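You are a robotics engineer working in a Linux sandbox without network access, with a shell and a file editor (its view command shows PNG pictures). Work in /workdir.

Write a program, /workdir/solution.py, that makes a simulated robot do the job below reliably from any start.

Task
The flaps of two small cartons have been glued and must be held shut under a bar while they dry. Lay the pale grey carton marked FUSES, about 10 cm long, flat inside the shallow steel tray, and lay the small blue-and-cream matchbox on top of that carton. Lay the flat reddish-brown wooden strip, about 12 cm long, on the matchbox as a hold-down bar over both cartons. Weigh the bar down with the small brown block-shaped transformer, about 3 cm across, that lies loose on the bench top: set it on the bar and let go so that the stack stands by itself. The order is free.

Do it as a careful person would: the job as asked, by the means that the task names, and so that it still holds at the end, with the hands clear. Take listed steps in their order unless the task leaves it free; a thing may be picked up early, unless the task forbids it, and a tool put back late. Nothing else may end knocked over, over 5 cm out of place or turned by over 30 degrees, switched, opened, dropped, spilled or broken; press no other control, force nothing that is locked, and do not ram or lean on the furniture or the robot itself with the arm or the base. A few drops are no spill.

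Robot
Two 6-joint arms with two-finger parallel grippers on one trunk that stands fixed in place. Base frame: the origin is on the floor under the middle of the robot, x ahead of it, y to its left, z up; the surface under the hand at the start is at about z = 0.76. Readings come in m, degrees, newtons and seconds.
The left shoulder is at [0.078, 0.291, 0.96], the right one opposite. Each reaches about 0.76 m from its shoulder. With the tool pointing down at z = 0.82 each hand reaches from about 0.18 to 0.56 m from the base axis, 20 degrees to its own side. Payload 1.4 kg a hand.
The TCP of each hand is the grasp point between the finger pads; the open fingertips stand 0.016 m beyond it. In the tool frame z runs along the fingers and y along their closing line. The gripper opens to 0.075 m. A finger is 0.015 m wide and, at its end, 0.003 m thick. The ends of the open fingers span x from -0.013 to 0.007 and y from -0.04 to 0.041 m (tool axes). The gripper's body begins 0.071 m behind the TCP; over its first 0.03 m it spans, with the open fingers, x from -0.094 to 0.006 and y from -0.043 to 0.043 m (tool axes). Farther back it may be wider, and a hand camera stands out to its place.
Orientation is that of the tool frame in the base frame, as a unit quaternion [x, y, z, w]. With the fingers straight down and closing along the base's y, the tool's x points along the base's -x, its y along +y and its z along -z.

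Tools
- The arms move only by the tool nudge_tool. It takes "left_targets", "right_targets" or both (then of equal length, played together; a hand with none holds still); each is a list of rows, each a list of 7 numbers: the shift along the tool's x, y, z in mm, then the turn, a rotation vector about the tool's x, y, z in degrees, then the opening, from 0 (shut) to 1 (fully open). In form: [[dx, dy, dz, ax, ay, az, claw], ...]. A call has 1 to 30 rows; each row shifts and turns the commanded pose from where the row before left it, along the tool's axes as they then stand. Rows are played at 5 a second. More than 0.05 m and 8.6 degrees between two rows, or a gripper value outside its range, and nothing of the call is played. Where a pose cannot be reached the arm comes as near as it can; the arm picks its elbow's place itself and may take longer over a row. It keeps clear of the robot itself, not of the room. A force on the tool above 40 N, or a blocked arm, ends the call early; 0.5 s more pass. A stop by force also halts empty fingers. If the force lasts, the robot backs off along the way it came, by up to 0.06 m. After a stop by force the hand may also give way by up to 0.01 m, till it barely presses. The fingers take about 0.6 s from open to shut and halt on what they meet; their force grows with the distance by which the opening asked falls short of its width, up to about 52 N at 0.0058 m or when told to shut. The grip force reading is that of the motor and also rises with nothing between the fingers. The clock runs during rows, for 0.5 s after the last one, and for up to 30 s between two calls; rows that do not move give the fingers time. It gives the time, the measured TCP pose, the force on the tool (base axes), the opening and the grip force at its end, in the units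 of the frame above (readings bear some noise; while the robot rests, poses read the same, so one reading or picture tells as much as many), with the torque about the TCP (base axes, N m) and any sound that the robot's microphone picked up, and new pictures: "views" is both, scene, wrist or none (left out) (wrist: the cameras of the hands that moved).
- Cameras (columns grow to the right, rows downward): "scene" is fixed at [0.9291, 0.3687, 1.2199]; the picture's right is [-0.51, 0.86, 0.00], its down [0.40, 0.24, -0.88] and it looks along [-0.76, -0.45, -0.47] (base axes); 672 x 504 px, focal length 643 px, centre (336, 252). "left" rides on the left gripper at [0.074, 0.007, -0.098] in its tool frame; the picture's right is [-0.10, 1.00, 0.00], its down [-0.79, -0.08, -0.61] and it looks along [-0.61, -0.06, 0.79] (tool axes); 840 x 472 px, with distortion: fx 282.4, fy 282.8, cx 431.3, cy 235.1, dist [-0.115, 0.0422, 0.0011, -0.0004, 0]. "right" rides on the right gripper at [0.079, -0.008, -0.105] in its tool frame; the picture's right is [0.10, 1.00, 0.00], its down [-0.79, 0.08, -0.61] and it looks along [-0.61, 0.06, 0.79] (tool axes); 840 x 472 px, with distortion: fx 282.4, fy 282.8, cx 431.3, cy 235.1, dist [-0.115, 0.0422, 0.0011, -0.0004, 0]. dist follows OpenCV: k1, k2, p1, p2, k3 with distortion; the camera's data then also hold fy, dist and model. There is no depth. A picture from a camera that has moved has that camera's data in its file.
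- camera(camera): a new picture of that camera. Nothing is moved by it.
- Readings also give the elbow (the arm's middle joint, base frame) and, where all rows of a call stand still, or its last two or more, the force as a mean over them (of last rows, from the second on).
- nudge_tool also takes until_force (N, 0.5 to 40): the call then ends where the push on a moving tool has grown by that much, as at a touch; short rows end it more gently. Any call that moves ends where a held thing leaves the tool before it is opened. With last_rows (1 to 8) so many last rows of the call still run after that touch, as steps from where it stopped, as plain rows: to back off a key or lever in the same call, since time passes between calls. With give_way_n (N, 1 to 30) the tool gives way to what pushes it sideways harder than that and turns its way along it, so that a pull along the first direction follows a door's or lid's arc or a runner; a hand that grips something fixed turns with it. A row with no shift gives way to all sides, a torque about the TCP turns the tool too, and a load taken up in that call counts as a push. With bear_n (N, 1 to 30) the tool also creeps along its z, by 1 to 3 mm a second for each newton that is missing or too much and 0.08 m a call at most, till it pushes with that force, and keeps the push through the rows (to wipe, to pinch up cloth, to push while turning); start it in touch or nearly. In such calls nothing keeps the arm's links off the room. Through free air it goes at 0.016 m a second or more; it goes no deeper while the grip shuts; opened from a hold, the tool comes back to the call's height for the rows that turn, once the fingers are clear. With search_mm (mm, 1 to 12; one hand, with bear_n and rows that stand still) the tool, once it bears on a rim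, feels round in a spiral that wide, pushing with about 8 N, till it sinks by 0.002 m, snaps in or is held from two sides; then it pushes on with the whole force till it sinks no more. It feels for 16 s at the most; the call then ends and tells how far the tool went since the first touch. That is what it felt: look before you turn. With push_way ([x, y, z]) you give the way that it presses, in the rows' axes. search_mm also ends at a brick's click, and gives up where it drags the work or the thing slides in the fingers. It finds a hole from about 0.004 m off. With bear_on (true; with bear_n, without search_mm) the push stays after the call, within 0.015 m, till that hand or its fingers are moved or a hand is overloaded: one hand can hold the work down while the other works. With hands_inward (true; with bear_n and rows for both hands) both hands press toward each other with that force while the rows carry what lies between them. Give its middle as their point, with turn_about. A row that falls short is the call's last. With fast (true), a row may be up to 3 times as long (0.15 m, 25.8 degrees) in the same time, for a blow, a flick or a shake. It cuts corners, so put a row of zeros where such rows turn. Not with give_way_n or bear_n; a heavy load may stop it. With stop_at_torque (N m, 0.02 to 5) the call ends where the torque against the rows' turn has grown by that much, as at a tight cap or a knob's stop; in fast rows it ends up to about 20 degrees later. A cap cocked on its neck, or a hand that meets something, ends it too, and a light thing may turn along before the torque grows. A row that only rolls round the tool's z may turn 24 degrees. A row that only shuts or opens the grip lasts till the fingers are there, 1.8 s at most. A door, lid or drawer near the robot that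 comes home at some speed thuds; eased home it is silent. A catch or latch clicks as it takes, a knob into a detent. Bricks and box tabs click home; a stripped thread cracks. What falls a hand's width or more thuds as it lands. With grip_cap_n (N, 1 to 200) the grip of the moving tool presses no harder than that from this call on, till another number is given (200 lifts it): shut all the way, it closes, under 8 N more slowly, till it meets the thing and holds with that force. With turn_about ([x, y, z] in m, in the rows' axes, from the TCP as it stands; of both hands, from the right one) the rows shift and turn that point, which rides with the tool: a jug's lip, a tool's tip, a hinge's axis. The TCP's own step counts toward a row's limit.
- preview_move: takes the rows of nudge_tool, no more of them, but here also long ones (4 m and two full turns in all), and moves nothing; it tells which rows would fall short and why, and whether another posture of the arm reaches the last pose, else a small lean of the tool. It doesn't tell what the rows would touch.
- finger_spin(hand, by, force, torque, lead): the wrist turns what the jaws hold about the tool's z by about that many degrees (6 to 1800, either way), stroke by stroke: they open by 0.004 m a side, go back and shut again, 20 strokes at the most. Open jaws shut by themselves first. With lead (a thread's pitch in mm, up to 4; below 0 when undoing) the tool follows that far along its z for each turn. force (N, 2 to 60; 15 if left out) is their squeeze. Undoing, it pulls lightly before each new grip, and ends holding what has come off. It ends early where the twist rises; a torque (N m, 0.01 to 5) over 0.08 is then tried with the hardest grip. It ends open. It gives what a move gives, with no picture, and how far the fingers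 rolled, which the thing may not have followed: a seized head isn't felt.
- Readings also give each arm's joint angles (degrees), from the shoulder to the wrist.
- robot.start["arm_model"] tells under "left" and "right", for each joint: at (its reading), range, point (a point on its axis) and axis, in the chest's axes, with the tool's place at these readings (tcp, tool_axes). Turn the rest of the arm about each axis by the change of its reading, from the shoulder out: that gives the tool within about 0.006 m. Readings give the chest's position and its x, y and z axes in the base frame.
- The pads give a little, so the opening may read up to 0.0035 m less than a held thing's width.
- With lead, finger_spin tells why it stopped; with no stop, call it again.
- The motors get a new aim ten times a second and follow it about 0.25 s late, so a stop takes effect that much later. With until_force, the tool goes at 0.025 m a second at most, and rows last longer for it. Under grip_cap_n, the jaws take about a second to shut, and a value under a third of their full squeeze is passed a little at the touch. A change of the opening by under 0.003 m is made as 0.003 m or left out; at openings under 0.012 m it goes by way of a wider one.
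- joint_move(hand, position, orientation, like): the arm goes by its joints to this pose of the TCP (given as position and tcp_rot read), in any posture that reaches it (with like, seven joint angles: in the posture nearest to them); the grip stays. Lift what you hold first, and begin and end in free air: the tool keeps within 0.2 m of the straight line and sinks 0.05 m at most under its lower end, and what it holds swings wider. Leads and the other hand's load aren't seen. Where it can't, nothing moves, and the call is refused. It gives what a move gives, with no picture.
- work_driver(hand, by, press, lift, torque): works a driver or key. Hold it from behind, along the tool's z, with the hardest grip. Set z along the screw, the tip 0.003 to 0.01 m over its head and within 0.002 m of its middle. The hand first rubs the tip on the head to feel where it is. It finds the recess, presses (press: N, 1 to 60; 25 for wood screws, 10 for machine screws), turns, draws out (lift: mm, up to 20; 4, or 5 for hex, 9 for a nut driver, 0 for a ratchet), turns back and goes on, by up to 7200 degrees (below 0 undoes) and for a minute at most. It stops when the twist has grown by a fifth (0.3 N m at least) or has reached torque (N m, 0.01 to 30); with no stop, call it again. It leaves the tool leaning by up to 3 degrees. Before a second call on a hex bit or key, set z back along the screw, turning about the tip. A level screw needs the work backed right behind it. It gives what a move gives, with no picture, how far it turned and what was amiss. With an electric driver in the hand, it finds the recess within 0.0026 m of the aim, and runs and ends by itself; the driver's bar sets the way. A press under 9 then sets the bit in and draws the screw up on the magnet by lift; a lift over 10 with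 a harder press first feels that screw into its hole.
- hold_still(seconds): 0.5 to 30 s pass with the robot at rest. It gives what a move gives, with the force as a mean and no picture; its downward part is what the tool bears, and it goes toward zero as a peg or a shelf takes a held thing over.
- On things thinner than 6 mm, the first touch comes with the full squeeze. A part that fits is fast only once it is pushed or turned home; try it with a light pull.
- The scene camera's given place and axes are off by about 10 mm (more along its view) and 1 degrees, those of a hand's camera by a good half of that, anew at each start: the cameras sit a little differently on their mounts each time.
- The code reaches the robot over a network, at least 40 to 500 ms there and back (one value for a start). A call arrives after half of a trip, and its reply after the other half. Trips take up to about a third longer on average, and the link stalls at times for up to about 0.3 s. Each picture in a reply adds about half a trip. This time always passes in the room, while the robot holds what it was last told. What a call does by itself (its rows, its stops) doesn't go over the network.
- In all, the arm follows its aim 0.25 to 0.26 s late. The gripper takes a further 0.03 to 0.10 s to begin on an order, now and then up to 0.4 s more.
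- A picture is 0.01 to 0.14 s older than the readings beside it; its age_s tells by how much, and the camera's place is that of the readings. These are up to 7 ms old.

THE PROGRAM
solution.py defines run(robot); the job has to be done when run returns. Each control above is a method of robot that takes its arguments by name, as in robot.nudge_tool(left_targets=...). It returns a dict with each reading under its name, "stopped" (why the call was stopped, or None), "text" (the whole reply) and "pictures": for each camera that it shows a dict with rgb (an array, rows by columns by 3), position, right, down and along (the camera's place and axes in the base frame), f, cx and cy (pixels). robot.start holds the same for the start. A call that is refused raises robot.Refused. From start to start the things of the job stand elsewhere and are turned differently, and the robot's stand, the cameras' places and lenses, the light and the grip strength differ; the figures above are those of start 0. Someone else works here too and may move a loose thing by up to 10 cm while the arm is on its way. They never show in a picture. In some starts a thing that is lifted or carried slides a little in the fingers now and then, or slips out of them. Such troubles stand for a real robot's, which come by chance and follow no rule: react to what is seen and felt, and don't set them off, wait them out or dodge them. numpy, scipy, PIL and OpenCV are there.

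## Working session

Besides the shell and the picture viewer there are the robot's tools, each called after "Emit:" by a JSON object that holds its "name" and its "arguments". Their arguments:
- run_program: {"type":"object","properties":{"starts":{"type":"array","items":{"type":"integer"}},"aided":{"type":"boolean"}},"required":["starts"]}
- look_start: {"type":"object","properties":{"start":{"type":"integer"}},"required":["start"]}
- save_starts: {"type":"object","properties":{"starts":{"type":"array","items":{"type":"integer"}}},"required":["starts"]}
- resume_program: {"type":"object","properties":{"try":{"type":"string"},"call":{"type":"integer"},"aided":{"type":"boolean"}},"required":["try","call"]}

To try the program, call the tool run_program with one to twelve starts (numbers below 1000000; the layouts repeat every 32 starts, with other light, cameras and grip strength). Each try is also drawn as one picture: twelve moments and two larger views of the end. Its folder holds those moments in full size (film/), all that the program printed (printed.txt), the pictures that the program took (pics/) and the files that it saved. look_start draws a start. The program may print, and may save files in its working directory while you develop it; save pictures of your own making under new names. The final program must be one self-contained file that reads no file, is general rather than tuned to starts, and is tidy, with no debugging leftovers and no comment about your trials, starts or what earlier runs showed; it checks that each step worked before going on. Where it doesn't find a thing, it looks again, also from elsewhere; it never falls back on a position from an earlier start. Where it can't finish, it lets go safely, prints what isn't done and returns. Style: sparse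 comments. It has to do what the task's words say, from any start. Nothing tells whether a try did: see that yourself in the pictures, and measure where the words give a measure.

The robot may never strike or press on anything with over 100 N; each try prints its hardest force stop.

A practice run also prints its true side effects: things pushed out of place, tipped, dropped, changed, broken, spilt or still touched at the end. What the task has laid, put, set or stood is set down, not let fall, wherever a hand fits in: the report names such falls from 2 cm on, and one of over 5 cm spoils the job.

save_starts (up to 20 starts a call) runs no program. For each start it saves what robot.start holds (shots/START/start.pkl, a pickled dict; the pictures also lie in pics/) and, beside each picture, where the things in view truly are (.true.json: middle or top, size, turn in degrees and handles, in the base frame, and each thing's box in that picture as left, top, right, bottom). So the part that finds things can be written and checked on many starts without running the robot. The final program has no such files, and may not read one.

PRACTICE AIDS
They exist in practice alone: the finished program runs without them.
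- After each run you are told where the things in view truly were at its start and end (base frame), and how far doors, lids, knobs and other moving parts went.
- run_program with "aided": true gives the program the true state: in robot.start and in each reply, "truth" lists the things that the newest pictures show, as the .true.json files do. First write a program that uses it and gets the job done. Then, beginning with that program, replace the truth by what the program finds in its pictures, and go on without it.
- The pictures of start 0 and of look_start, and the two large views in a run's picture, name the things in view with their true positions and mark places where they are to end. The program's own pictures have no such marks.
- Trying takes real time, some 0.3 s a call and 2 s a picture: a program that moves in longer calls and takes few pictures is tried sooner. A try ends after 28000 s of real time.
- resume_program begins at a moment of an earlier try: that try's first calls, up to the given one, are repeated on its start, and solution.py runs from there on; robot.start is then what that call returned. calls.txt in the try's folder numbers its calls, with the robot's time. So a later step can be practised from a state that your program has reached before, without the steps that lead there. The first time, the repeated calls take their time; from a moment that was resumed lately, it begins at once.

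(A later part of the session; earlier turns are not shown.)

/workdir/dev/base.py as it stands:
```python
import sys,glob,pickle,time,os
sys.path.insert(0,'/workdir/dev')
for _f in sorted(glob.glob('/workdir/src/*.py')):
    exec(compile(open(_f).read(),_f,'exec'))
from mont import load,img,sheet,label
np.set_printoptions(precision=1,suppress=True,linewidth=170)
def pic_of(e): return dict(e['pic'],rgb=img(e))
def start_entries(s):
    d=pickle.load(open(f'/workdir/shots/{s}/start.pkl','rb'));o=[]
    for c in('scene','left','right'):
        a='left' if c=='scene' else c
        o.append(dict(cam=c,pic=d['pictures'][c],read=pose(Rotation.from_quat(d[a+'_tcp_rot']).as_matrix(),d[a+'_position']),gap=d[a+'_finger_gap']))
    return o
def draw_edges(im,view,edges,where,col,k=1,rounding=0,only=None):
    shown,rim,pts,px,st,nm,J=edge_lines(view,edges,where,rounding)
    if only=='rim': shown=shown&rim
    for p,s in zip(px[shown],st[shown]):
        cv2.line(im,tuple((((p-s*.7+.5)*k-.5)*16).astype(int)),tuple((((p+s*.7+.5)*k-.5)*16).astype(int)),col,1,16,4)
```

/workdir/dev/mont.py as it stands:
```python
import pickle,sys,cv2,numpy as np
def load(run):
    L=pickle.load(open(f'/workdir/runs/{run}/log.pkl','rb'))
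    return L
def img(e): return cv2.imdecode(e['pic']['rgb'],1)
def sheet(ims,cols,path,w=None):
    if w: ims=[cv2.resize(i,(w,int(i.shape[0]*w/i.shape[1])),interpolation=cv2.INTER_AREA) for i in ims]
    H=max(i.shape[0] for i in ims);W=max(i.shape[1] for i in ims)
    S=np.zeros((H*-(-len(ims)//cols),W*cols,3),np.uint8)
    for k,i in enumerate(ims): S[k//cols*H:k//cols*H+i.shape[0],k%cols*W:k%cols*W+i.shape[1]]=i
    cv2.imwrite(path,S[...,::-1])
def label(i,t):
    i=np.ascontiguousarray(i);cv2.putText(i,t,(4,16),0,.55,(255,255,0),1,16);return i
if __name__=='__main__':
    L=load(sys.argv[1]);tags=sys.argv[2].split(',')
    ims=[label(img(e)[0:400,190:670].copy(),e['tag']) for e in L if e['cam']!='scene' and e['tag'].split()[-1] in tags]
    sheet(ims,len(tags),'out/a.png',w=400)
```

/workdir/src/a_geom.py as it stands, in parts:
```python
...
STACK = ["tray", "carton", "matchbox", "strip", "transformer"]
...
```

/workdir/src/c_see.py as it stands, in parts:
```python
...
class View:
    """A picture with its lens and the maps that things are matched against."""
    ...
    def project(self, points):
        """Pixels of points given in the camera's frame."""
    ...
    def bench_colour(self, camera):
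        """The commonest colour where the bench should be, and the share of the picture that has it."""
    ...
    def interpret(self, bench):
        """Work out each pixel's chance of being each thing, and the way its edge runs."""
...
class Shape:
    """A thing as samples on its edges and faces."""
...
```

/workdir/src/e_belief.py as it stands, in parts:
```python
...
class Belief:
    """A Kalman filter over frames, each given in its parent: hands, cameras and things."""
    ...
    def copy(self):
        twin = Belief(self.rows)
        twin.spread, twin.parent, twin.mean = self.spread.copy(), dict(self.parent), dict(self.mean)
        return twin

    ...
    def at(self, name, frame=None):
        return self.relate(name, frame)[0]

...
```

```bash
cd /workdir; cat runs/009_start1/o.txt
```

```text
0s #0 search tray
0s #0 survey 
    1 s 
    1 l 
   seek tray True [576.8 -52.6 770. ] up [-0.  0.  1.] on None best [np.float64(2.32), np.float64(2.31), np.float64(2.01), np.float64(1.96), np.float64(1.15), np.float64(1.06), np.float64(1.02)] true [572. -53. 770.]
   seek carton True [ 423.9 -191.2  775. ] up [-0.  0.  1.] on None best [np.float64(2.27), np.float64(2.24), np.float64(2.03), np.float64(1.91), np.float64(1.04), np.float64(0.78), np.float64(0.7)] true [ 417. -192.  775.]
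   seek matchbox True [313.  -73.7 767. ] up [ 0. -0.  1.] on None best [np.float64(2.14), np.float64(2.12), np.float64(2.1), np.float64(2.09), np.float64(2.01), np.float64(1.77), np.float64(1.28)] true [313. -69. 767.]
   seek strip True [403.4  -5.  766. ] up [-0. -0.  1.] on None best [np.float64(2.39), np.float64(2.38), np.float64(2.01), np.float64(2.01), np.float64(2.0), np.float64(1.84), np.float64(1.76)] true [397.  -5. 766.]
   seek transformer True [636.   62.2 769. ] up [ 0. -0.  1.] on None best [np.float64(2.26), np.float64(2.16), np.float64(1.71), np.float64(1.52), np.float64(1.46), np.float64(1.4), np.float64(1.3)] true [629.  64. 769.]
6s #4 take carton
   plan right lean -35 width 0.06 gap 0.075 cost 4.8
6s #4 survey 
    3 s  tray+ 2.15/2.17 v1.0 carto+ 2.31/2.31 v1.0 strip+ 1.82/2.10 v1.0 trans+ 2.23/2.26 v1.0 match+ 2.25/2.28 v0.9
    3 r  tray+ 2.12/2.14 v1.0 carto+ 2.26/2.27 v1.0 strip+ 1.96/2.05 v1.0 match+ 2.25/2.33 v1.0
18s #8 take carton
   plan right lean -35 width 0.06 gap 0.075 cost 4.6
    4 r  carto+ 2.21/2.21 v0.9 tray+ 2.16/2.18 v0.7 strip+ 1.88/1.88 v0.7 match+ 2.18/2.18 v1.0 trans+ 1.71/1.65 v1.0
    5 r  carto+ 2.23/2.23 v1.0 tray+ 2.17/2.18 v0.7 strip+ 1.79/1.81 v0.5 match+ 2.13/2.15 v1.0 trans+ 1.45/1.49 v0.7
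    6 r  carto+ 2.23/2.23 v1.0 tray+ 2.11/2.12 v0.7 strip+ 1.83/1.85 v0.6 match+ 2.11/2.12 v1.0 trans+ 1.46/1.47 v0.7
   lined [ 0.5 -0.6 -0. ] [-0.1  0.1  0. ] E [ 1.2 -6.5 -2.8  0.9  0.1 -0.9]
   down 36s #19 False [0.1 0.4 0. ]
    7 r  carto+ 2.19/2.19 v1.0 tray+ 1.69/1.68 v0.7 strip+ 1.73/1.74 v0.4 match+ 2.06/2.06 v1.0 trans+ 1.64/1.57 v0.6
    8 r  carto+ 2.11/2.11 v0.9 tray+ 1.96/1.98 v0.3 strip+ 1.83/1.85 v0.6 match+ 2.09/2.09 v1.0 trans+ 1.39/1.47 v0.7
      holds [ 4.3 -0.1 16.2] tilt 1.6 gap 0.0596
40s #23 put carton
    9 r  carto+ 1.92/1.96 v0.9 tray+ 2.32/2.33 v0.3 trans+ 1.67/1.90 v1.0
      holds [ 3.7  0.  17.2] tilt 1.6 gap 0.0596
    10 r  carto+ 1.93/1.98 v0.9 tray- 1.03/1.36 v0.5 trans+ 1.82/1.81 v1.0
   UPSET 49s #27 the tray is not where it was
49s #27 recover 
    12 s  carto+ 1.97/1.97 v1.0 tray+ 2.16/2.18 v0.8 strip+ 2.10/2.12 v0.9 trans+ 1.93/2.12 v1.0 match+ 1.80/1.84 v0.5
    12 r  carto+ 2.05/2.06 v0.9 trans+ 1.67/1.75 v1.0
51s #30 put carton
    13 r  carto+ 2.08/2.07 v0.9 trans+ 1.56/1.73 v1.0
      holds [ 3.6 -0.2 17.5] tilt 1.4 gap 0.0596
    14 r  carto+ 1.95/1.98 v0.9 tray+ 1.77/1.17 v0.5 trans+ 1.77/1.81 v1.0
      holds [ 4.2 -0.3 16.7] tilt 1.6 gap 0.0596
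    15 r  carto+ 1.98/1.98 v0.9 tray+ 1.77/1.20 v0.5 trans+ 1.76/1.79 v1.0
      holds [ 4.1 -0.3 16.4] tilt 0.3 gap 0.0596
   lined [1.2 1.2 5.5] [-0.2  0.3 -0.3] E [-3.2 -0.5 -1.7  0.4  0.4 -0.8]
   down 70s #42 True [0.7 0.7 2.7]
    16 r  tray+ 1.97/2.04 v0.5 carto+ 1.45/1.58 v0.8 trans+ 1.74/1.84 v1.0
   placed True [3.1 2.2 0.1] twist 0 true [1. 1. 9.]
75s #46 take matchbox
   plan left lean -40 width 0.036 gap 0.058 cost 4.1
    17 l  strip+ 2.05/2.05 v0.3 match+ 1.81/1.81 v1.0 carto+ 2.07/2.07 v0.3
    18 l  strip+ 1.97/1.98 v0.3 match- 0.07/0.61 v1.0
   UPSET 90s #51 the matchbox is not where it was
90s #51 recover 
    20 s  tray+ 2.04/2.15 v0.6 carto+ 2.27/2.30 v0.7 strip+ 1.90/1.89 v1.0 trans+ 1.91/2.18 v1.0 match- 0.24/0.64 v0.8
    20 l  carto+ 2.02/1.94 v0.3 match- 0.15/0.37 v1.0
   seek matchbox True [ 305.  -157.2  767. ] up [0. 0. 1.] on None best [np.float64(2.3), np.float64(2.23), np.float64(2.17), np.float64(2.16), np.float64(2.1), np.float64(2.08), np.float64(2.07)] true [ 305. -142.  767.]
93s #54 take matchbox
   plan left lean -40 width 0.036 gap 0.058 cost 4.4
    21 l  match+ 1.85/1.91 v1.0
    22 l  match+ 1.88/1.91 v1.0
   lined [-0.3  0.3 -2.2] [-0.2 -0.1 -0. ] E [-5.3 -5.5  2.5 -0.4 -0.2 -2.7]
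   down 108s #62 False [0.1 0.8 0.5]
    23 l  match+ 1.90/1.91 v1.0
    24 l  match+ 1.98/1.98 v0.9
      holds [ 1.1  0.1 14.8] tilt 1.2 gap 0.0354
113s #66 put matchbox
    25 l  match+ 1.73/0.97 v0.9 tray+ 1.84/1.88 v0.5 carto+ 1.73/1.72 v0.8 trans+ 1.68/1.61 v1.0
      holds [ 1.1  0.1 15. ] tilt 1.4 gap 0.0354
    26 l  match+ 1.55/1.32 v0.9 tray+ 1.89/1.88 v0.8 carto+ 1.38/1.70 v0.6 trans+ 1.81/1.83 v1.0
      holds [ 1.   0.2 14.7] tilt 1.2 gap 0.0354
   lined [-1.4  0.6 -8.7] [ 0.2 -1.2  0.5] E [ 0.6 -1.8 -3.5  0.9 -0.2 -1.9]
   down 124s #72 True [-0.5  0.5  1.8]
    27 l  tray+ 2.01/1.55 v0.6 carto+ 1.61/1.61 v0.8 match+ 2.06/2.06 v0.8 trans+ 1.74/1.70 v1.0
   placed True [ 1.1 -0.2  0.1] twist -0 true [ 0.  1. 22.]
128s #76 take strip
   plan right lean -40 width 0.03 gap 0.052 cost 3.9
    28 r  tray+ 1.60/1.67 v0.6 strip+ 2.17/2.17 v0.8 carto+ 1.87/1.95 v0.5 match+ 1.69/1.93 v0.7 trans+ 1.59/1.65 v0.9
    29 r  strip+ 2.14/2.16 v1.0 tray+ 1.67/1.71 v0.6 carto+ 1.79/1.76 v0.5 match+ 1.78/1.78 v0.7 trans+ 1.23/1.30 v0.4
    30 r  strip+ 2.19/2.19 v1.0 tray+ 1.68/1.63 v0.6 carto+ 1.92/1.92 v0.5 match+ 1.86/1.86 v0.7 trans+ 1.44/1.63 v0.5
   lined [ 0.4 -0.9  0.8] [-0.1  0.2 -0.1] E [ 2.  -6.4 -2.2  1.1 -0.2 -1. ]
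   down 155s #88 False [-0.1  0.3 -0.4]
    31 r  strip+ 2.12/2.12 v1.0 tray+ 1.72/1.73 v0.6 carto+ 1.86/1.90 v0.5 match+ 1.71/1.76 v0.6
    32 r  strip+ 2.07/2.07 v0.8 tray+ 1.65/1.56 v0.6 carto+ 1.90/1.94 v0.5 match+ 1.86/1.91 v0.7 trans+ 1.45/1.62 v0.9
      holds [ 2.3 -0.2 14.2] tilt 1.2 gap 0.0292
160s #92 put strip
   !! 164s #93 stopped in row 8 (right hand): the held thing left the tool; the commanded pose is now the measured one []
   UPSET 164s #93 the right arm stopped: stopped in row 8 (right hand): the held thing left the tool; the commanded pose is now the measured one
164s #93 recover 
   UPSET 164s #93 the strip slipped out
    34 s  tray+ 1.85/1.86 v0.6 carto+ 1.72/2.04 v0.5 match+ 2.19/2.26 v0.7 trans+ 2.17/2.19 v1.0
    34 r  tray+ 1.69/1.64 v0.6 carto+ 1.98/2.00 v0.9 match+ 1.91/1.97 v0.7 trans+ 1.53/1.68 v1.0
   seek strip True [480.6   5.6 766. ] up [0. 0. 1.] on None best [np.float64(1.97), np.float64(1.9), np.float64(1.87), np.float64(1.85), np.float64(1.7), np.float64(1.65), np.float64(1.57)] true [471.   6. 766.]
167s #97 take strip
   plan right lean -40 width 0.03 gap 0.052 cost 4.1
    35 r  tray+ 1.74/1.64 v0.6 strip+ 2.11/2.17 v0.8 carto+ 1.86/2.03 v0.5 match+ 2.09/2.09 v0.7 trans+ 1.71/1.78 v0.5
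    36 r  tray+ 1.79/1.78 v0.5 strip+ 2.16/2.16 v1.0 carto+ 2.03/2.02 v0.5 match+ 1.91/1.91 v0.7 trans+ 1.49/1.52 v0.3
   lined [ 0.9 -0.3  0.4] [-0.1  0.8  0.1] E [ 0.5 -4.4 -0.5  1.3 -0.3 -0.6]
   down 183s #105 False [-0.2  0.2  0.1]
    37 r  tray+ 1.86/1.86 v0.5 strip+ 2.20/2.21 v1.0 carto+ 1.90/1.53 v0.4 match+ 2.03/2.09 v0.5 trans+ 1.65/1.44 v0.3
    38 r  strip+ 2.05/2.06 v0.8 tray+ 1.83/1.87 v0.6 carto+ 2.06/2.06 v0.5 match+ 1.94/1.93 v0.7
      holds [ 2.  -0.3 13.8] tilt 1.6 gap 0.0292
188s #109 put strip
    39 r  strip+ 1.94/2.05 v0.8 tray+ 1.40/0.40 v0.4 carto+ 1.82/1.73 v0.3 match+ 1.75/1.58 v0.5 trans+ 1.80/1.81 v1.0
      holds [ 2.3 -0.3 15.4] tilt 1.8 gap 0.0292
    40 r  strip+ 2.04/2.05 v0.8 tray+ 1.60/1.64 v0.8 carto+ 1.49/1.43 v0.6 trans+ 1.75/1.79 v1.0
      holds [ 2.4 -0.3 15.5] tilt 2.4 gap 0.0292
   lined [ 0.  -0.1 -5.6] [ 1.9 -0.1 -1.4] E [-3.6 -0.9 -2.5  0.8 -1.3 -0.6]
   down 205s #120 True [3.9 1.4 3.2]
    41 r  tray+ 1.30/1.27 v0.3 strip+ 1.88/2.03 v0.7 match+ 1.15/1.47 v0.3 trans+ 1.78/1.82 v0.7
   placed False [11.7 -2.5  0.2] twist -0 true [ 1. -1. 13.]
210s #124 take strip
   plan left lean -45 width 0.03 gap 0.052 cost 6.1
    42 l  strip+ 2.32/2.35 v0.6 match+ 1.43/1.47 v0.3
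    43 l  tray- 0.50/1.36 v0.6 carto+ 1.59/1.56 v0.5 strip+ 1.97/1.99 v1.0 trans+ 1.49/1.64 v0.9
    44 l  tray+ 1.57/1.82 v0.8 carto+ 1.58/1.64 v0.5 strip+ 1.69/1.88 v1.0 trans+ 1.60/1.67 v1.0
    45 l  tray+ 1.48/1.46 v0.5 carto+ 1.48/1.28 v0.7 strip+ 1.89/1.90 v1.0 trans+ 1.71/1.56 v0.8
   lined [-0.4  0.3  3.2] [ 0.1 -0.1 -0.2] E [-1.6  2.9 -2.8  1.8 -0.5 -1.1]
   down 241s #137 False [ 0.4 -0.1  0.2]
    46 l  tray+ 1.75/1.08 v0.8 carto+ 1.60/1.61 v0.6 strip+ 1.91/1.89 v1.0 trans+ 1.72/1.74 v1.0
   UPSET 243s #139 the strip slipped out
243s #139 recover 
    48 s  tray+ 1.62/1.82 v0.6 carto+ 1.39/1.60 v0.5 match- 1.07/1.32 v0.7 trans+ 1.98/2.13 v1.0
    48 l  tray+ 1.24/0.87 v0.3 carto? 1.14/1.80 v0.4 match- 0.86/1.03 v0.8 trans+ 1.66/1.76 v0.3
   seek matchbox False best [np.float64(1.73), np.float64(1.62), np.float64(1.46), np.float64(1.3), np.float64(1.29), np.float64(1.28), np.float64(1.22)] true [580. -51. 801.]
   seek strip True [588.1 -54.2 814.6] up [-0.  0.  1.] on matchbox best [np.float64(2.25), np.float64(2.18), np.float64(2.18), np.float64(2.11), np.float64(2.11), np.float64(1.93), np.float64(1.89)] true [581. -52. 814.]
   seek matchbox False best [np.float64(1.7), np.float64(1.67), np.float64(1.37), np.float64(1.36), np.float64(1.35), np.float64(1.29), np.float64(1.17)] true [580. -51. 801.]
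247s #143 search matchbox
247s #143 survey 
    50 s  tray+ 2.14/2.16 v0.6 carto+ 1.58/1.31 v0.4 strip+ 2.16/2.20 v1.0 trans+ 2.11/2.17 v1.0
    50 l  tray- 1.18/1.16 v0.9 carto+ 1.62/1.69 v0.7 strip+ 2.20/2.19 v1.0 trans+ 1.47/1.68 v1.0
   seek matchbox False best [np.float64(1.5), np.float64(1.49), np.float64(1.42), np.float64(1.34), np.float64(1.28), np.float64(1.23), np.float64(1.17)] true [580. -51. 801.]
   seek matchbox False best [np.float64(1.34), np.float64(1.33), np.float64(1.31), np.float64(1.24), np.float64(1.24), np.float64(1.23), np.float64(1.16)] true [580. -51. 801.]
257s #146 search matchbox
257s #146 survey 
    52 s  tray+ 2.10/2.12 v0.6 carto+ 1.54/1.41 v0.4 strip+ 2.00/2.03 v1.0 trans+ 2.15/2.17 v1.0
    52 r  tray+ 1.45/1.45 v0.6 carto+ 1.60/1.92 v0.7 strip+ 1.68/1.81 v0.9 trans+ 1.50/1.74 v0.8
   seek matchbox True [ 692.4 -120.9  801.4] up [0. 0. 1.] on carton best [np.float64(1.96), np.float64(1.82), np.float64(1.57), np.float64(1.25), np.float64(1.19), np.float64(1.18), np.float64(1.17)] true [580. -51. 801.]
272s #150 take strip
   plan left lean -40 width 0.03 gap 0.052 cost 4.6
    53 l  tray? 0.65/0.79 v0.3 strip+ 2.35/2.35 v0.8 match- 0.40/0.57 v0.8 trans+ 1.82/1.78 v0.4
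    54 l  tray- 1.14/1.14 v0.7 carto+ 1.63/1.65 v0.9 strip+ 1.57/1.83 v1.0 match? 0.64/0.85 v0.5 trans+ 1.54/1.54 v1.0
    55 l  tray? 0.30/0.69 v0.5 carto+ 2.03/2.04 v0.7 strip+ 2.09/2.08 v1.0 match- 0.30/0.49 v0.6 trans+ 1.76/1.79 v0.8
   lined [ 0.8 -1.5  5.3] [ 0.4 -1.2  0. ] E [-2.1  3.2  1.   0.3  0.1 -1.3]
   down 302s #161 False [-0.2  0.3 -0.1]
    56 l  tray+ 1.53/1.65 v0.8 carto+ 1.92/1.85 v0.6 strip+ 1.94/1.99 v1.0 trans+ 1.56/1.48 v1.0
   UPSET 304s #163 the strip slipped out
304s #163 recover 
    58 s  tray+ 2.02/2.06 v0.6 carto+ 1.35/1.33 v0.7 match- 0.29/0.66 v1.0 trans+ 2.14/2.14 v1.0
    58 l  tray+ 1.26/0.17 v0.4 carto? 0.90/1.35 v0.5 match- 0.27/0.56 v1.0 trans+ 1.87/1.90 v0.4
   seek matchbox False best [np.float64(1.63), np.float64(1.55), np.float64(1.54), np.float64(1.48), np.float64(1.31), np.float64(1.29), np.float64(1.29)] true [580. -51. 801.]
   seek strip True [465.5 -96.  766. ] up [ 0. -0.  1.] on None best [np.float64(2.17), np.float64(2.14), np.float64(2.09), np.float64(1.99), np.float64(1.87), np.float64(1.73), np.float64(1.51)] true [581. -52. 814.]
   seek matchbox False best [np.float64(1.59), np.float64(1.56), np.float64(1.49), np.float64(1.48), np.float64(1.46), np.float64(1.29), np.float64(1.28)] true [580. -51. 801.]
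308s #167 search matchbox
308s #167 survey 
    60 s  tray+ 1.93/1.98 v0.6 carto+ 1.41/1.47 v0.7 strip+ 1.85/1.98 v0.7 trans+ 2.12/2.12 v1.0
    60 r  tray+ 1.44/1.44 v0.6 carto+ 1.28/1.30 v1.0 strip- 0.07/0.10 v0.7 trans+ 1.63/1.63 v1.0
   seek matchbox False best [np.float64(1.97), np.float64(1.95), np.float64(1.57), np.float64(1.55), np.float64(1.47), np.float64(1.33), np.float64(1.33)] true [580. -51. 801.]
   seek matchbox False best [np.float64(1.97), np.float64(1.95), np.float64(1.57), np.float64(1.52), np.float64(1.5), np.float64(1.33), np.float64(1.27)] true [580. -51. 801.]
324s #171 search matchbox
324s #171 survey 
    62 s  tray+ 1.95/1.98 v0.6 carto+ 1.47/1.51 v0.7 strip+ 1.95/2.00 v0.7 trans+ 2.15/2.16 v1.0
    62 l  tray+ 1.54/1.52 v0.5 carto- 1.13/1.19 v0.7 trans+ 1.81/1.85 v0.4
   seek matchbox False best [np.float64(1.66), np.float64(1.52), np.float64(1.5), np.float64(1.36), np.float64(1.3), np.float64(1.27), np.float64(1.25)] true [580. -51. 801.]
   seek matchbox False best [np.float64(1.7), np.float64(1.53), np.float64(1.51), np.float64(1.36), np.float64(1.35), np.float64(1.27), np.float64(1.25)] true [580. -51. 801.]
338s #175 search matchbox
338s #175 survey 
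    64 s  tray+ 2.11/2.17 v0.6 carto+ 1.52/1.54 v0.7 strip+ 2.05/2.11 v0.7 trans+ 2.13/2.16 v1.0
    64 l  tray+ 1.76/1.77 v0.8 carto- 1.13/1.18 v1.0 strip- 0.17/0.17 v0.8 trans+ 1.93/1.93 v1.0
   seek matchbox False best [np.float64(1.67), np.float64(1.52), np.float64(1.51), np.float64(1.37), np.float64(1.3), np.float64(1.27), np.float64(1.2)] true [580. -51. 801.]
   seek matchbox False best [np.float64(1.71), np.float64(1.6), np.float64(1.51), np.float64(1.37), np.float64(1.36), np.float64(1.33), np.float64(1.29)] true [580. -51. 801.]
346s #178 search matchbox
346s #178 survey 
    66 s  tray+ 2.09/2.16 v0.6 carto+ 1.47/1.47 v0.7 strip+ 1.88/1.93 v0.7 trans+ 2.15/2.18 v1.0
    66 l  tray+ 1.39/1.12 v0.5 carto- 1.12/1.08 v0.7
   seek matchbox False best [np.float64(1.6), np.float64(1.52), np.float64(1.44), np.float64(1.31), np.float64(1.21), np.float64(1.19), np.float64(1.18)] true [580. -51. 801.]
   seek matchbox False best [np.float64(1.62), np.float64(1.6), np.float64(1.57), np.float64(1.49), np.float64(1.43), np.float64(1.3), np.float64(1.29)] true [580. -51. 801.]
354s #181 search matchbox
354s #181 survey 
    68 s  tray+ 2.15/2.16 v0.6 carto+ 1.47/1.48 v0.7 strip+ 2.06/2.11 v0.7 trans+ 2.11/2.15 v1.0
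    68 r  tray+ 1.67/1.59 v0.7 carto+ 0.99/1.52 v1.0 strip- 0.08/0.09 v0.5 trans+ 0.53/1.71 v1.0
   seek matchbox False best [np.float64(2.26), np.float64(2.14), np.float64(1.57), np.float64(1.5), np.float64(1.42), np.float64(1.38), np.float64(1.27)] true [580. -51. 801.]
   seek matchbox False best [np.float64(2.26), np.float64(1.69), np.float64(1.44), np.float64(1.34), np.float64(1.32), np.float64(1.29), np.float64(1.26)] true [580. -51. 801.]
369s #185 search matchbox
369s #185 survey 
    70 s  tray+ 1.98/2.02 v0.6 carto+ 0.73/1.41 v0.7 strip+ 1.94/1.95 v0.7 trans+ 2.15/2.18 v1.0
    70 r  tray+ 1.55/1.55 v0.7 carto+ 1.33/1.36 v0.9 strip- 0.02/0.07 v1.0
   seek matchbox False best [np.float64(1.88), np.float64(1.87), np.float64(1.63), np.float64(1.61), np.float64(1.52), np.float64(1.51), np.float64(1.48)] true [580. -51. 801.]
   seek matchbox False best [np.float64(1.88), np.float64(1.87), np.float64(1.55), np.float64(1.54), np.float64(1.5), np.float64(1.5), np.float64(1.41)] true [580. -51. 801.]
376s #188 search matchbox
376s #188 give_up 
385s #189 end
```

View /workdir/runs/009_start1/film.png

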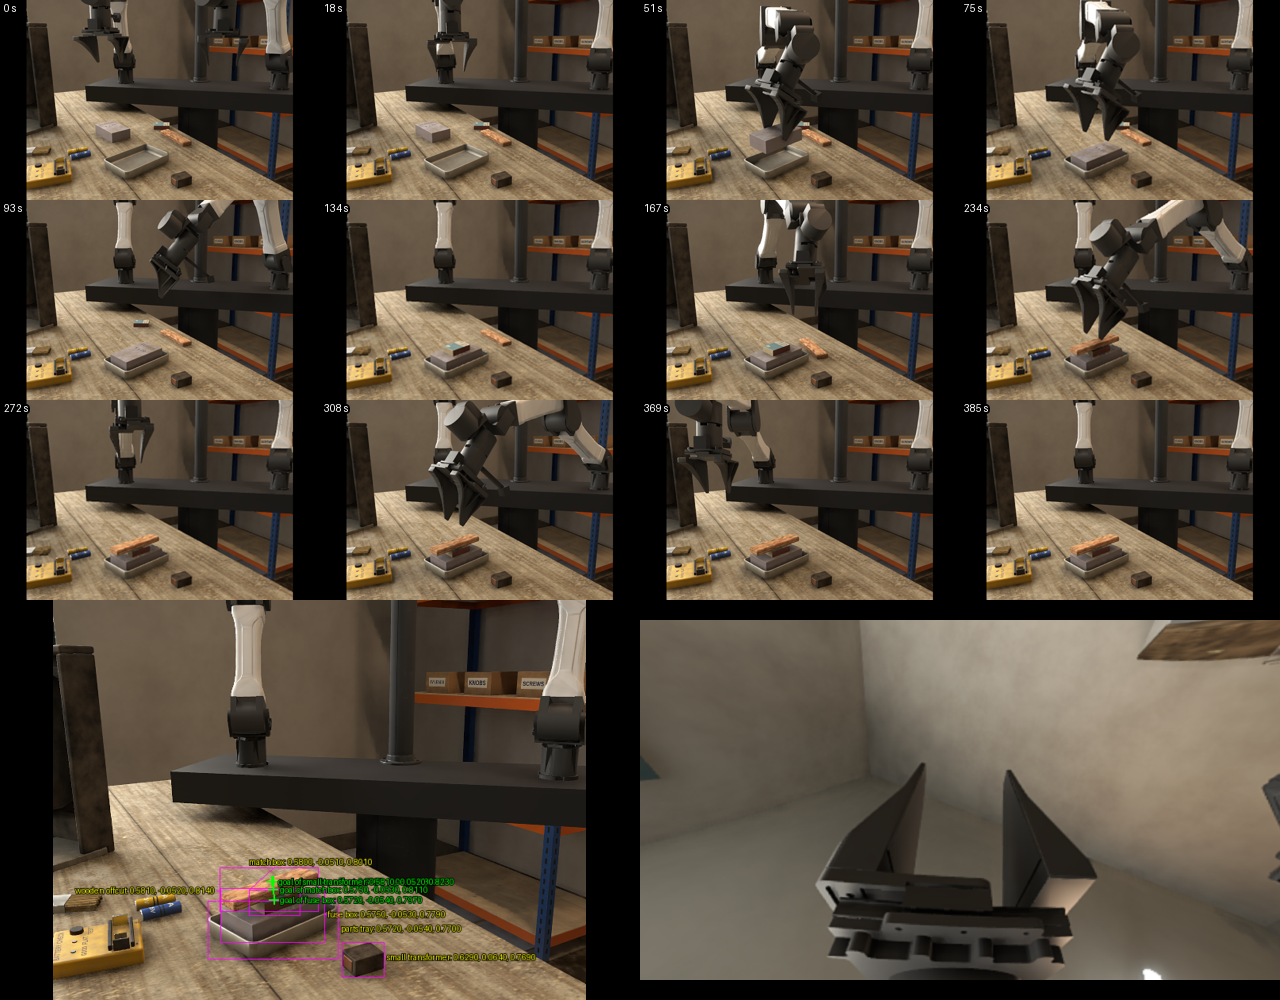

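```bash
cd /workdir; cat > dev/show.py <<'E'
# python show.py RUN i,j,k [zoom] : beliefs over pictures (red before, green after)
from base import *
def bel(d):
    b=Belief([]);b.__dict__.update(d);return b
SH={n:Shape(n) for n in STACK}
def render(e,k=2,w=420,h=300,before=True,focus=None,raw=False):
    im=img(e);v=View(pic_of(e));cam=e['cam']+' camera'
    A=bel(e.get('after',e['belief']));B=bel(e['belief'])
    if focus is None and e['cam']!='scene': c=v.project(A.at(e['cam'],cam)[:3,3]+A.at(e['cam'],cam)[:3,2]*.02)
    else: c=v.project(A.at(focus or 'tray',cam)[:3,3])
    x0=int(np.clip(c[0]-w/2,0,im.shape[1]-w));y0=int(np.clip(c[1]-h/2,0,im.shape[0]-h))
    im=cv2.resize(im,None,fx=k,fy=k,interpolation=cv2.INTER_CUBIC)
    for b,col in ([(B,(255,60,60))] if before else [])+[(A,(0,255,0))]:
        for n in STACK:
            if n in b.mean and not raw and b.at(n,cam)[2,3]>.03: draw_edges(im,v,SH[n].fine,b.at(n,cam),col,k)
    return im[int(y0*k):int((y0+h)*k),int(x0*k):int((x0+w)*k)].copy()
if __name__=='__main__':
    L=load(sys.argv[1]);ids=[int(i) for i in sys.argv[2].split(',')];k=float(sys.argv[3]) if len(sys.argv)>3 else 2
    o=sys.argv[4] if len(sys.argv)>4 else ''
    w,h=int(640/k),int(480/k)
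    sheet([label(render(L[i],k,w,h,before='b' in o,raw='r' in o,focus=sys.argv[5] if len(sys.argv)>5 else None),'%d %s'%(i,L[i]['tag'])) for i in ids],min(len(ids),2 if len(ids)<5 else 3),'/workdir/out/a.png')
E
cd dev; python show.py 009_start1 10,26,39,40,41,46 2
```

```text
(no output)
```

View /workdir/out/a.png

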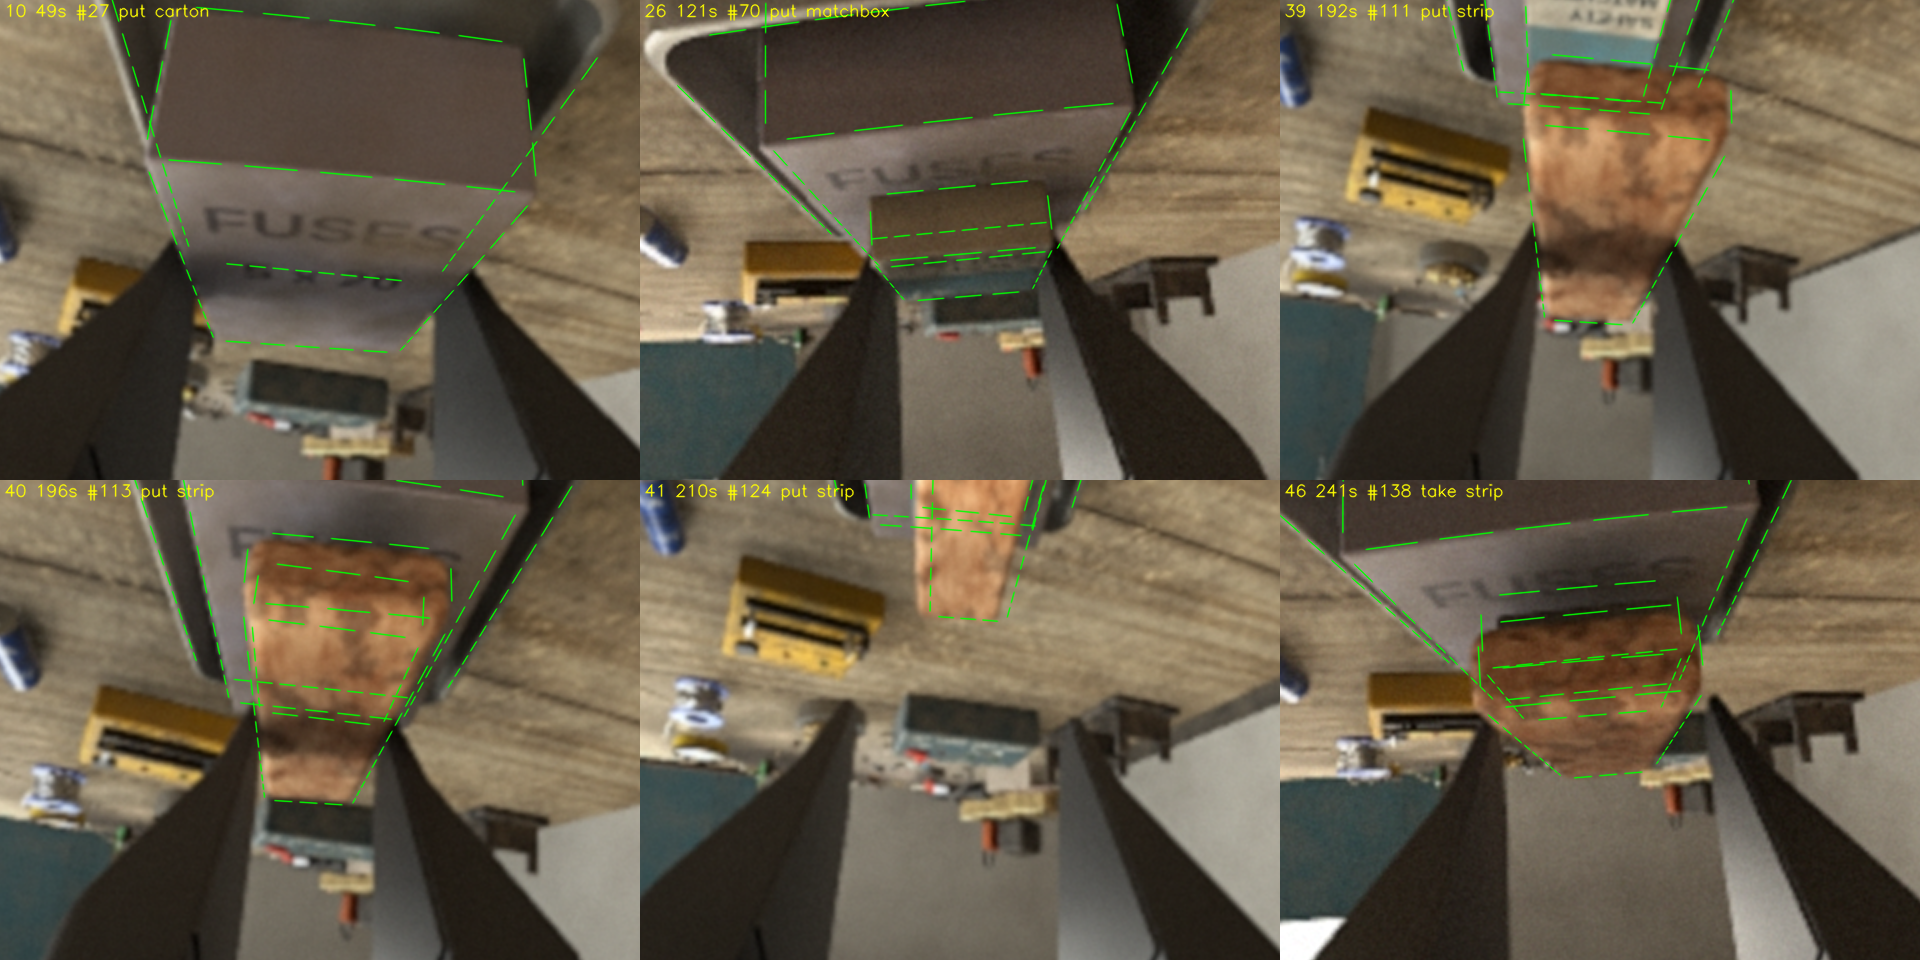

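```bash
cd /workdir; for s in 2 3; do echo == $s; grep -v '^    [0-9]* [lrs] ' runs/009_start$s/o.txt | grep -v holds | sed 's/np.float64//g; s/best.*true/true/' | cut -c1-150; done; grep -n "" runs/009_start1/calls.txt | sed -n '136,141p' | cut -c1-300
```

```text
== 2
0s #0 search tray
0s #0 survey 
   seek tray True [429.   53.1 770. ] up [-0.  0.  1.] on None true [425.  64. 770.]
   seek carton True [281.3 -88.  775. ] up [ 0. -0.  1.] on None true [287. -76. 775.]
   seek matchbox True [354.9 -48.5 767. ] up [ 0. -0.  1.] on None true [361. -36. 767.]
   seek strip True [532.  178.5 766. ] up [-0.  0.  1.] on None true [534. 187. 766.]
   seek transformer True [596.3  82.4 769. ] up [ 0. -0.  1.] on None true [594.  99. 769.]
7s #4 take carton
   plan left lean -5 width 0.06 gap 0.075 cost 1.2
   UPSET 17s #8 the carton is not where it was
17s #8 recover 
   seek carton True [ 277.3 -180.   774.9] up [ 0. -0.  1.] on None true [ 287. -164.  775.]
21s #11 take carton
   plan left lean -15 width 0.06 gap 0.075 cost 2.4
   lined [-1.5  0.5 -2.4] [0.2 0.1 0.2] E [ -2.1 -13.9   2.6  -2.9   1.1  -1.2]
   down 35s #19 False [-0.2 -0.1 -0.2]
39s #23 put carton
   lined [-0.1 -0.6  2.2] [-0.4 -0.1 -0.5] E [ 8.2 -6.9 -6.3 -2.3 -1.9 -0.7]
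   down 61s #35 True [ 0.2 -0.4  2.9]
   placed True [0.9 1.4 0.2] twist 0 true [2. 3. 9.]
65s #39 take matchbox
   plan left lean -0 width 0.05 gap 0.072 cost 0.8
   lined [-1.9  0.3 -0.7] [ 0.4  0.9 -0.1] E [-3.2 -0.3 -4.8 -0.3  4.2 -0.9]
   down 89s #51 True [ 0.6 -1.1  2.4]
94s #55 put matchbox
   lined [-0.6  1.1 -0.2] [-0.   0.3 -0. ] E [-10.9  -4.4  -8.5  -0.8   1.5  -2.9]
   down 116s #67 True [0.4 0.1 2.8]
   placed False [ 5.3 -6.2  0.1] twist 2 true [ 6. -5. 22.]
121s #71 take matchbox
   plan left lean -0 width 0.036 gap 0.058 cost 2.1
   lined [-1.2  0.2 -2.6] [ 0.2 -0.3  1.4] E [-6.  -6.3 -8.6 -0.8 -0.3 -2.7]
   down 139s #81 True [-0.1  0.   5.2]
   UPSET 139s #81 the hand met something on its way down
139s #81 recover 
142s #84 take strip
   plan left lean -10 width 0.03 gap 0.052 cost 0.9
   lined [-1.  -1.1 -3.1] [ 0.1 -0.2  0. ] E [-1.1 -3.5 -1.1 -0.6  1.8 -1.4]
   down 159s #92 False [ 0.3 -0.5 -0. ]
164s #96 put strip
   lined [-0.5 -1.6  0.6] [ 0.  -0.4 -0. ] E [-0.6 -3.1 -8.8 -1.2 -0.9 -1.2]
   down 183s #107 True [ 1.  -1.1  5.8]
   placed True [ 3.  -1.6  0. ] twist -0 true [ 1.  2. 13.]
188s #111 take strip
   plan right lean -15 width 0.03 gap 0.052 cost 2.0
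188s #111 survey 
199s #115 take transformer
   plan left lean -30 width 0.026 gap 0.048 cost 2.5
   lined [ 0.4 -1.4  0.7] [ 0.1 -0.  -0. ] E [ 0.7 -4.7 -2.3 -1.7  1.4 -0.5]
   down 228s #128 True [0.6 0.1 2.1]
233s #132 put transformer
   lined [-1.7 -1.6  0.2] [-0.2 -0.5  0.9] E [-6.4 -2.7  1.   1.9  0.6 -3.4]
   down 253s #143 True [ 0.1 -0.3 -1.7]
   placed True [-4.4 -0.7 -0. ] twist -1 true [-4. -3. 15.]
257s #147 survey 
267s #151 end
== 3
0s #0 search tray
0s #0 survey 
   seek tray True [451.6 -16.4 770. ] up [0. 0. 1.] on None true [444. -17. 770.]
   seek carton True [ 278.9 -211.3  775. ] up [-0. -0.  1.] on None true [ 275. -211.  775.]
   seek matchbox True [318.1  26.9 767. ] up [-0. -0.  1.] on None true [317.  31. 767.]
   seek strip True [459.  157.2 766. ] up [-0. -0.  1.] on None true [451. 164. 766.]
   seek transformer True [564.6 133.8 769. ] up [0. 0. 1.] on None true [559. 134. 769.]
7s #4 take carton
   plan right lean 10 width 0.06 gap 0.075 cost 0.9
7s #4 survey 
18s #8 take carton
   plan right lean 10 width 0.06 gap 0.075 cost 0.9
   lined [ 0.8 -0.9  0.3] [0.1 0.  0.1] E [-3.3 -4.9 -2.3  0.7  1.1 -0. ]
   down 36s #19 False [-0.7  0.3 -0.2]
39s #23 put carton
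   !! 43s #24 stopped in row 7 (right hand): the held thing left the tool; the commanded pose is now the measured one []
   UPSET 43s #24 the right arm stopped: stopped in row 7 (right hand): the held thing left the tool; the commanded pose is now the measured one
43s #24 recover 
   UPSET 43s #24 the carton slipped out
   seek carton True [ 318.  -177.2  775. ] up [-0. -0.  1.] on None true [ 316. -178.  775.]
46s #28 take carton
   plan right lean -5 width 0.06 gap 0.075 cost 1.3
   lined [-1.3 -0.1 -2.2] [ 0.2  0.4 -0.1] E [-3.3 -4.4  0.9  2.   1.7 -0.5]
   down 60s #37 False [-0.8 -0.  -0.3]
64s #41 put carton
   lined [ 2.  -0.4  7.7] [ 0.7 -1.2 -0.1] E [ 8.7 -4.3 -1.1 -1.   2.4 -0.7]
   down 84s #51 True [ 1.3 -1.9 26.2]
   UPSET 84s #51 the hand met something on its way down
84s #51 recover 
86s #54 put carton
   lined [-0.5 -0.6 -0.2] [ 0.2 -0.   0. ] E [-3.2 -0.3 -2.7  0.1  0.7 -0.3]
   down 112s #67 True [2.4 5.7 6.7]
   placed True [ 4.8 10.  -0. ] twist 1 true [5. 6. 9.]
116s #71 take matchbox
   plan right lean -10 width 0.036 gap 0.058 cost 0.9
   lined [0.1 0.9 1.6] [ 0.1 -0.1 -0.2] E [ 8.  -1.1  1.7 -2.5  1.2  0.6]
   down 142s #84 False [-0.2  0.   0. ]
146s #88 put matchbox
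   lined [-1.2  1.4 -1.8] [-0.2 -0.5 -0.2] E [-11.   -2.1  -0.5  -1.7   2.7   0.3]
   down 164s #99 True [1.4 1.8 6.5]
   placed True [ 1.2 -5.4  0.1] twist 0 true [  8. -14.  22.]
168s #103 take strip
   plan left lean -15 width 0.03 gap 0.052 cost 1.1
   lined [0.2 0.5 0.4] [-0.3 -0.2 -0.2] E [ 8.5 10.1 -4.4 -2.2 -0.4  0.8]
   down 197s #117 False [ 0.6  0.4 -0.8]
202s #121 put strip
   lined [ 2.4  0.1 -0.1] [ 1.  -0.4  0.1] E [13.1  2.4 -8.9 -0.5  3.2 -0.3]
   down 221s #134 True [ 2.9 -2.   2.8]
   placed True [ 4.2 -3.1  0.1] twist -0 true [-2.  6. 13.]
225s #138 take transformer
   plan left lean -20 width 0.026 gap 0.048 cost 1.5
   lined [-1.3  1.7 -1.7] [-0.3  0.1 -0. ] E [ 7.8  8.1 -7.5 -0.3  1.7  0.3]
   down 241s #147 False [-1.9  1.4  0.5]
245s #151 put transformer
   lined [-0.4  1.1 -2.1] [0.2 0.4 0.4] E [ 4.2  0.7 -5.8  1.1  0.3 -2.4]
   down 263s #162 True [ 2.  -0.9  0.4]
   placed True [ 2.8 -1.8 -0. ] twist 1 true [ 0.  2. 15.]
267s #166 take transformer
   plan right lean 10 width 0.026 gap 0.048 cost 1.1
   UPSET 281s #171 the transformer is not where it was
281s #171 recover 
284s #174 survey 
295s #178 end
136:136 239.8 s nudge_tool
137:137 241.0 s nudge_tool
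138:138 241.0 s camera
139:139 243.3 s nudge_tool
140:140 244.3 s nudge_tool
141:141 246.7 s nudge_tool
```

```bash
cd /workdir; sed -n '/put matchbox/,/take strip/p' runs/009_start3/o.txt | sed 's/np.float64//g' | cut -c1-170 | head -40
```

```text
146s #88 put matchbox
    31 r  match+ 2.15/2.17 v0.7 tray+ 1.80/1.82 v0.6 carto+ 1.51/1.48 v0.7 strip+ 1.64/1.75 v0.5 trans+ 1.61/1.77 v1.0
      holds [ 0.4 -0.1 11.2] tilt 3.3 gap 0.0354
    32 r  match+ 2.15/2.16 v0.7 tray+ 1.78/1.28 v0.6 carto+ 1.38/1.63 v0.8 strip+ 1.57/1.89 v0.4 trans+ 1.63/1.90 v0.9
      holds [ 0.5 -0.1 11.1] tilt 0.6 gap 0.0354
    33 r  match+ 2.20/2.22 v0.7 tray+ 1.26/2.05 v0.7 carto+ 1.48/1.48 v0.6 strip+ 1.94/1.95 v0.5 trans+ 1.88/1.89 v0.8
      holds [ 0.6 -0.2 10.8] tilt 0.5 gap 0.0354
   lined [-1.2  1.4 -1.8] [-0.2 -0.5 -0.2] E [-11.   -2.1  -0.5  -1.7   2.7   0.3]
   down 164s #99 True [1.4 1.8 6.5]
    34 r  tray+ 1.38/1.78 v0.8 carto- 1.10/1.13 v0.8 match+ 1.97/1.97 v0.8 strip+ 1.96/1.96 v0.8 trans+ 1.75/1.74 v0.7
   placed True [ 1.2 -5.4  0.1] twist 0 true [  8. -14.  22.]
168s #103 take strip
```

```bash
cd /workdir/dev; python show.py 009_start3 31,32,33,34 1.3
```

```text
(no output)
```

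View /workdir/out/a.png

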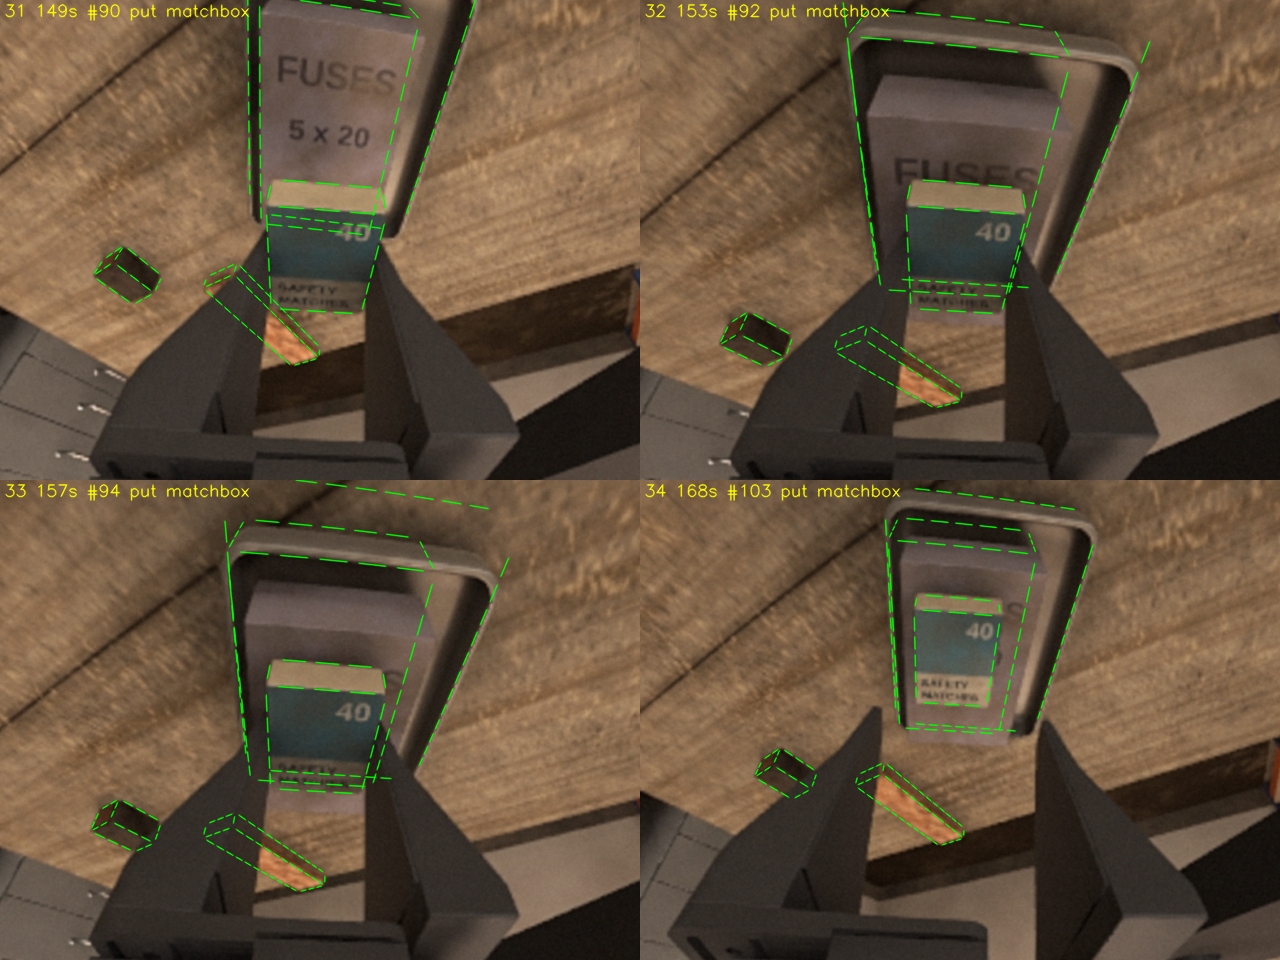

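```bash
cd /workdir/dev; cat > t_shares.py <<'E'
from show import *
ims=[]
for run,i in [('009_start3',31),('009_start3',33),('009_start1',26),('009_start1',40)]:
    e=load(run)[i];v=View(pic_of(e));B=bel(e['after']);b,_=v.bench_colour(B.at(e['cam']+' camera'));c=np.array(e['casts']);b[1:]=np.average(c[:,:2],0,c[:,2]);v.interpret(b)
    s=v.shares;im=(np.dstack([s['carton']+s['strip'],s['tray']+s['strip']*.5,s['matchbox']+s['transformer']*.5+s['carton']*.6]).clip(0,1)*255).astype(np.uint8)
    r=np.linalg.norm(v.ridges,axis=-1);r=np.dstack([r*255]*3).astype(np.uint8)
    ims+=[x[0:330,230:630] for x in(img(e),im,r)]
sheet(ims,6,'../out/a.png',w=330)
E
python t_shares.py
```

```text
(no output)
```

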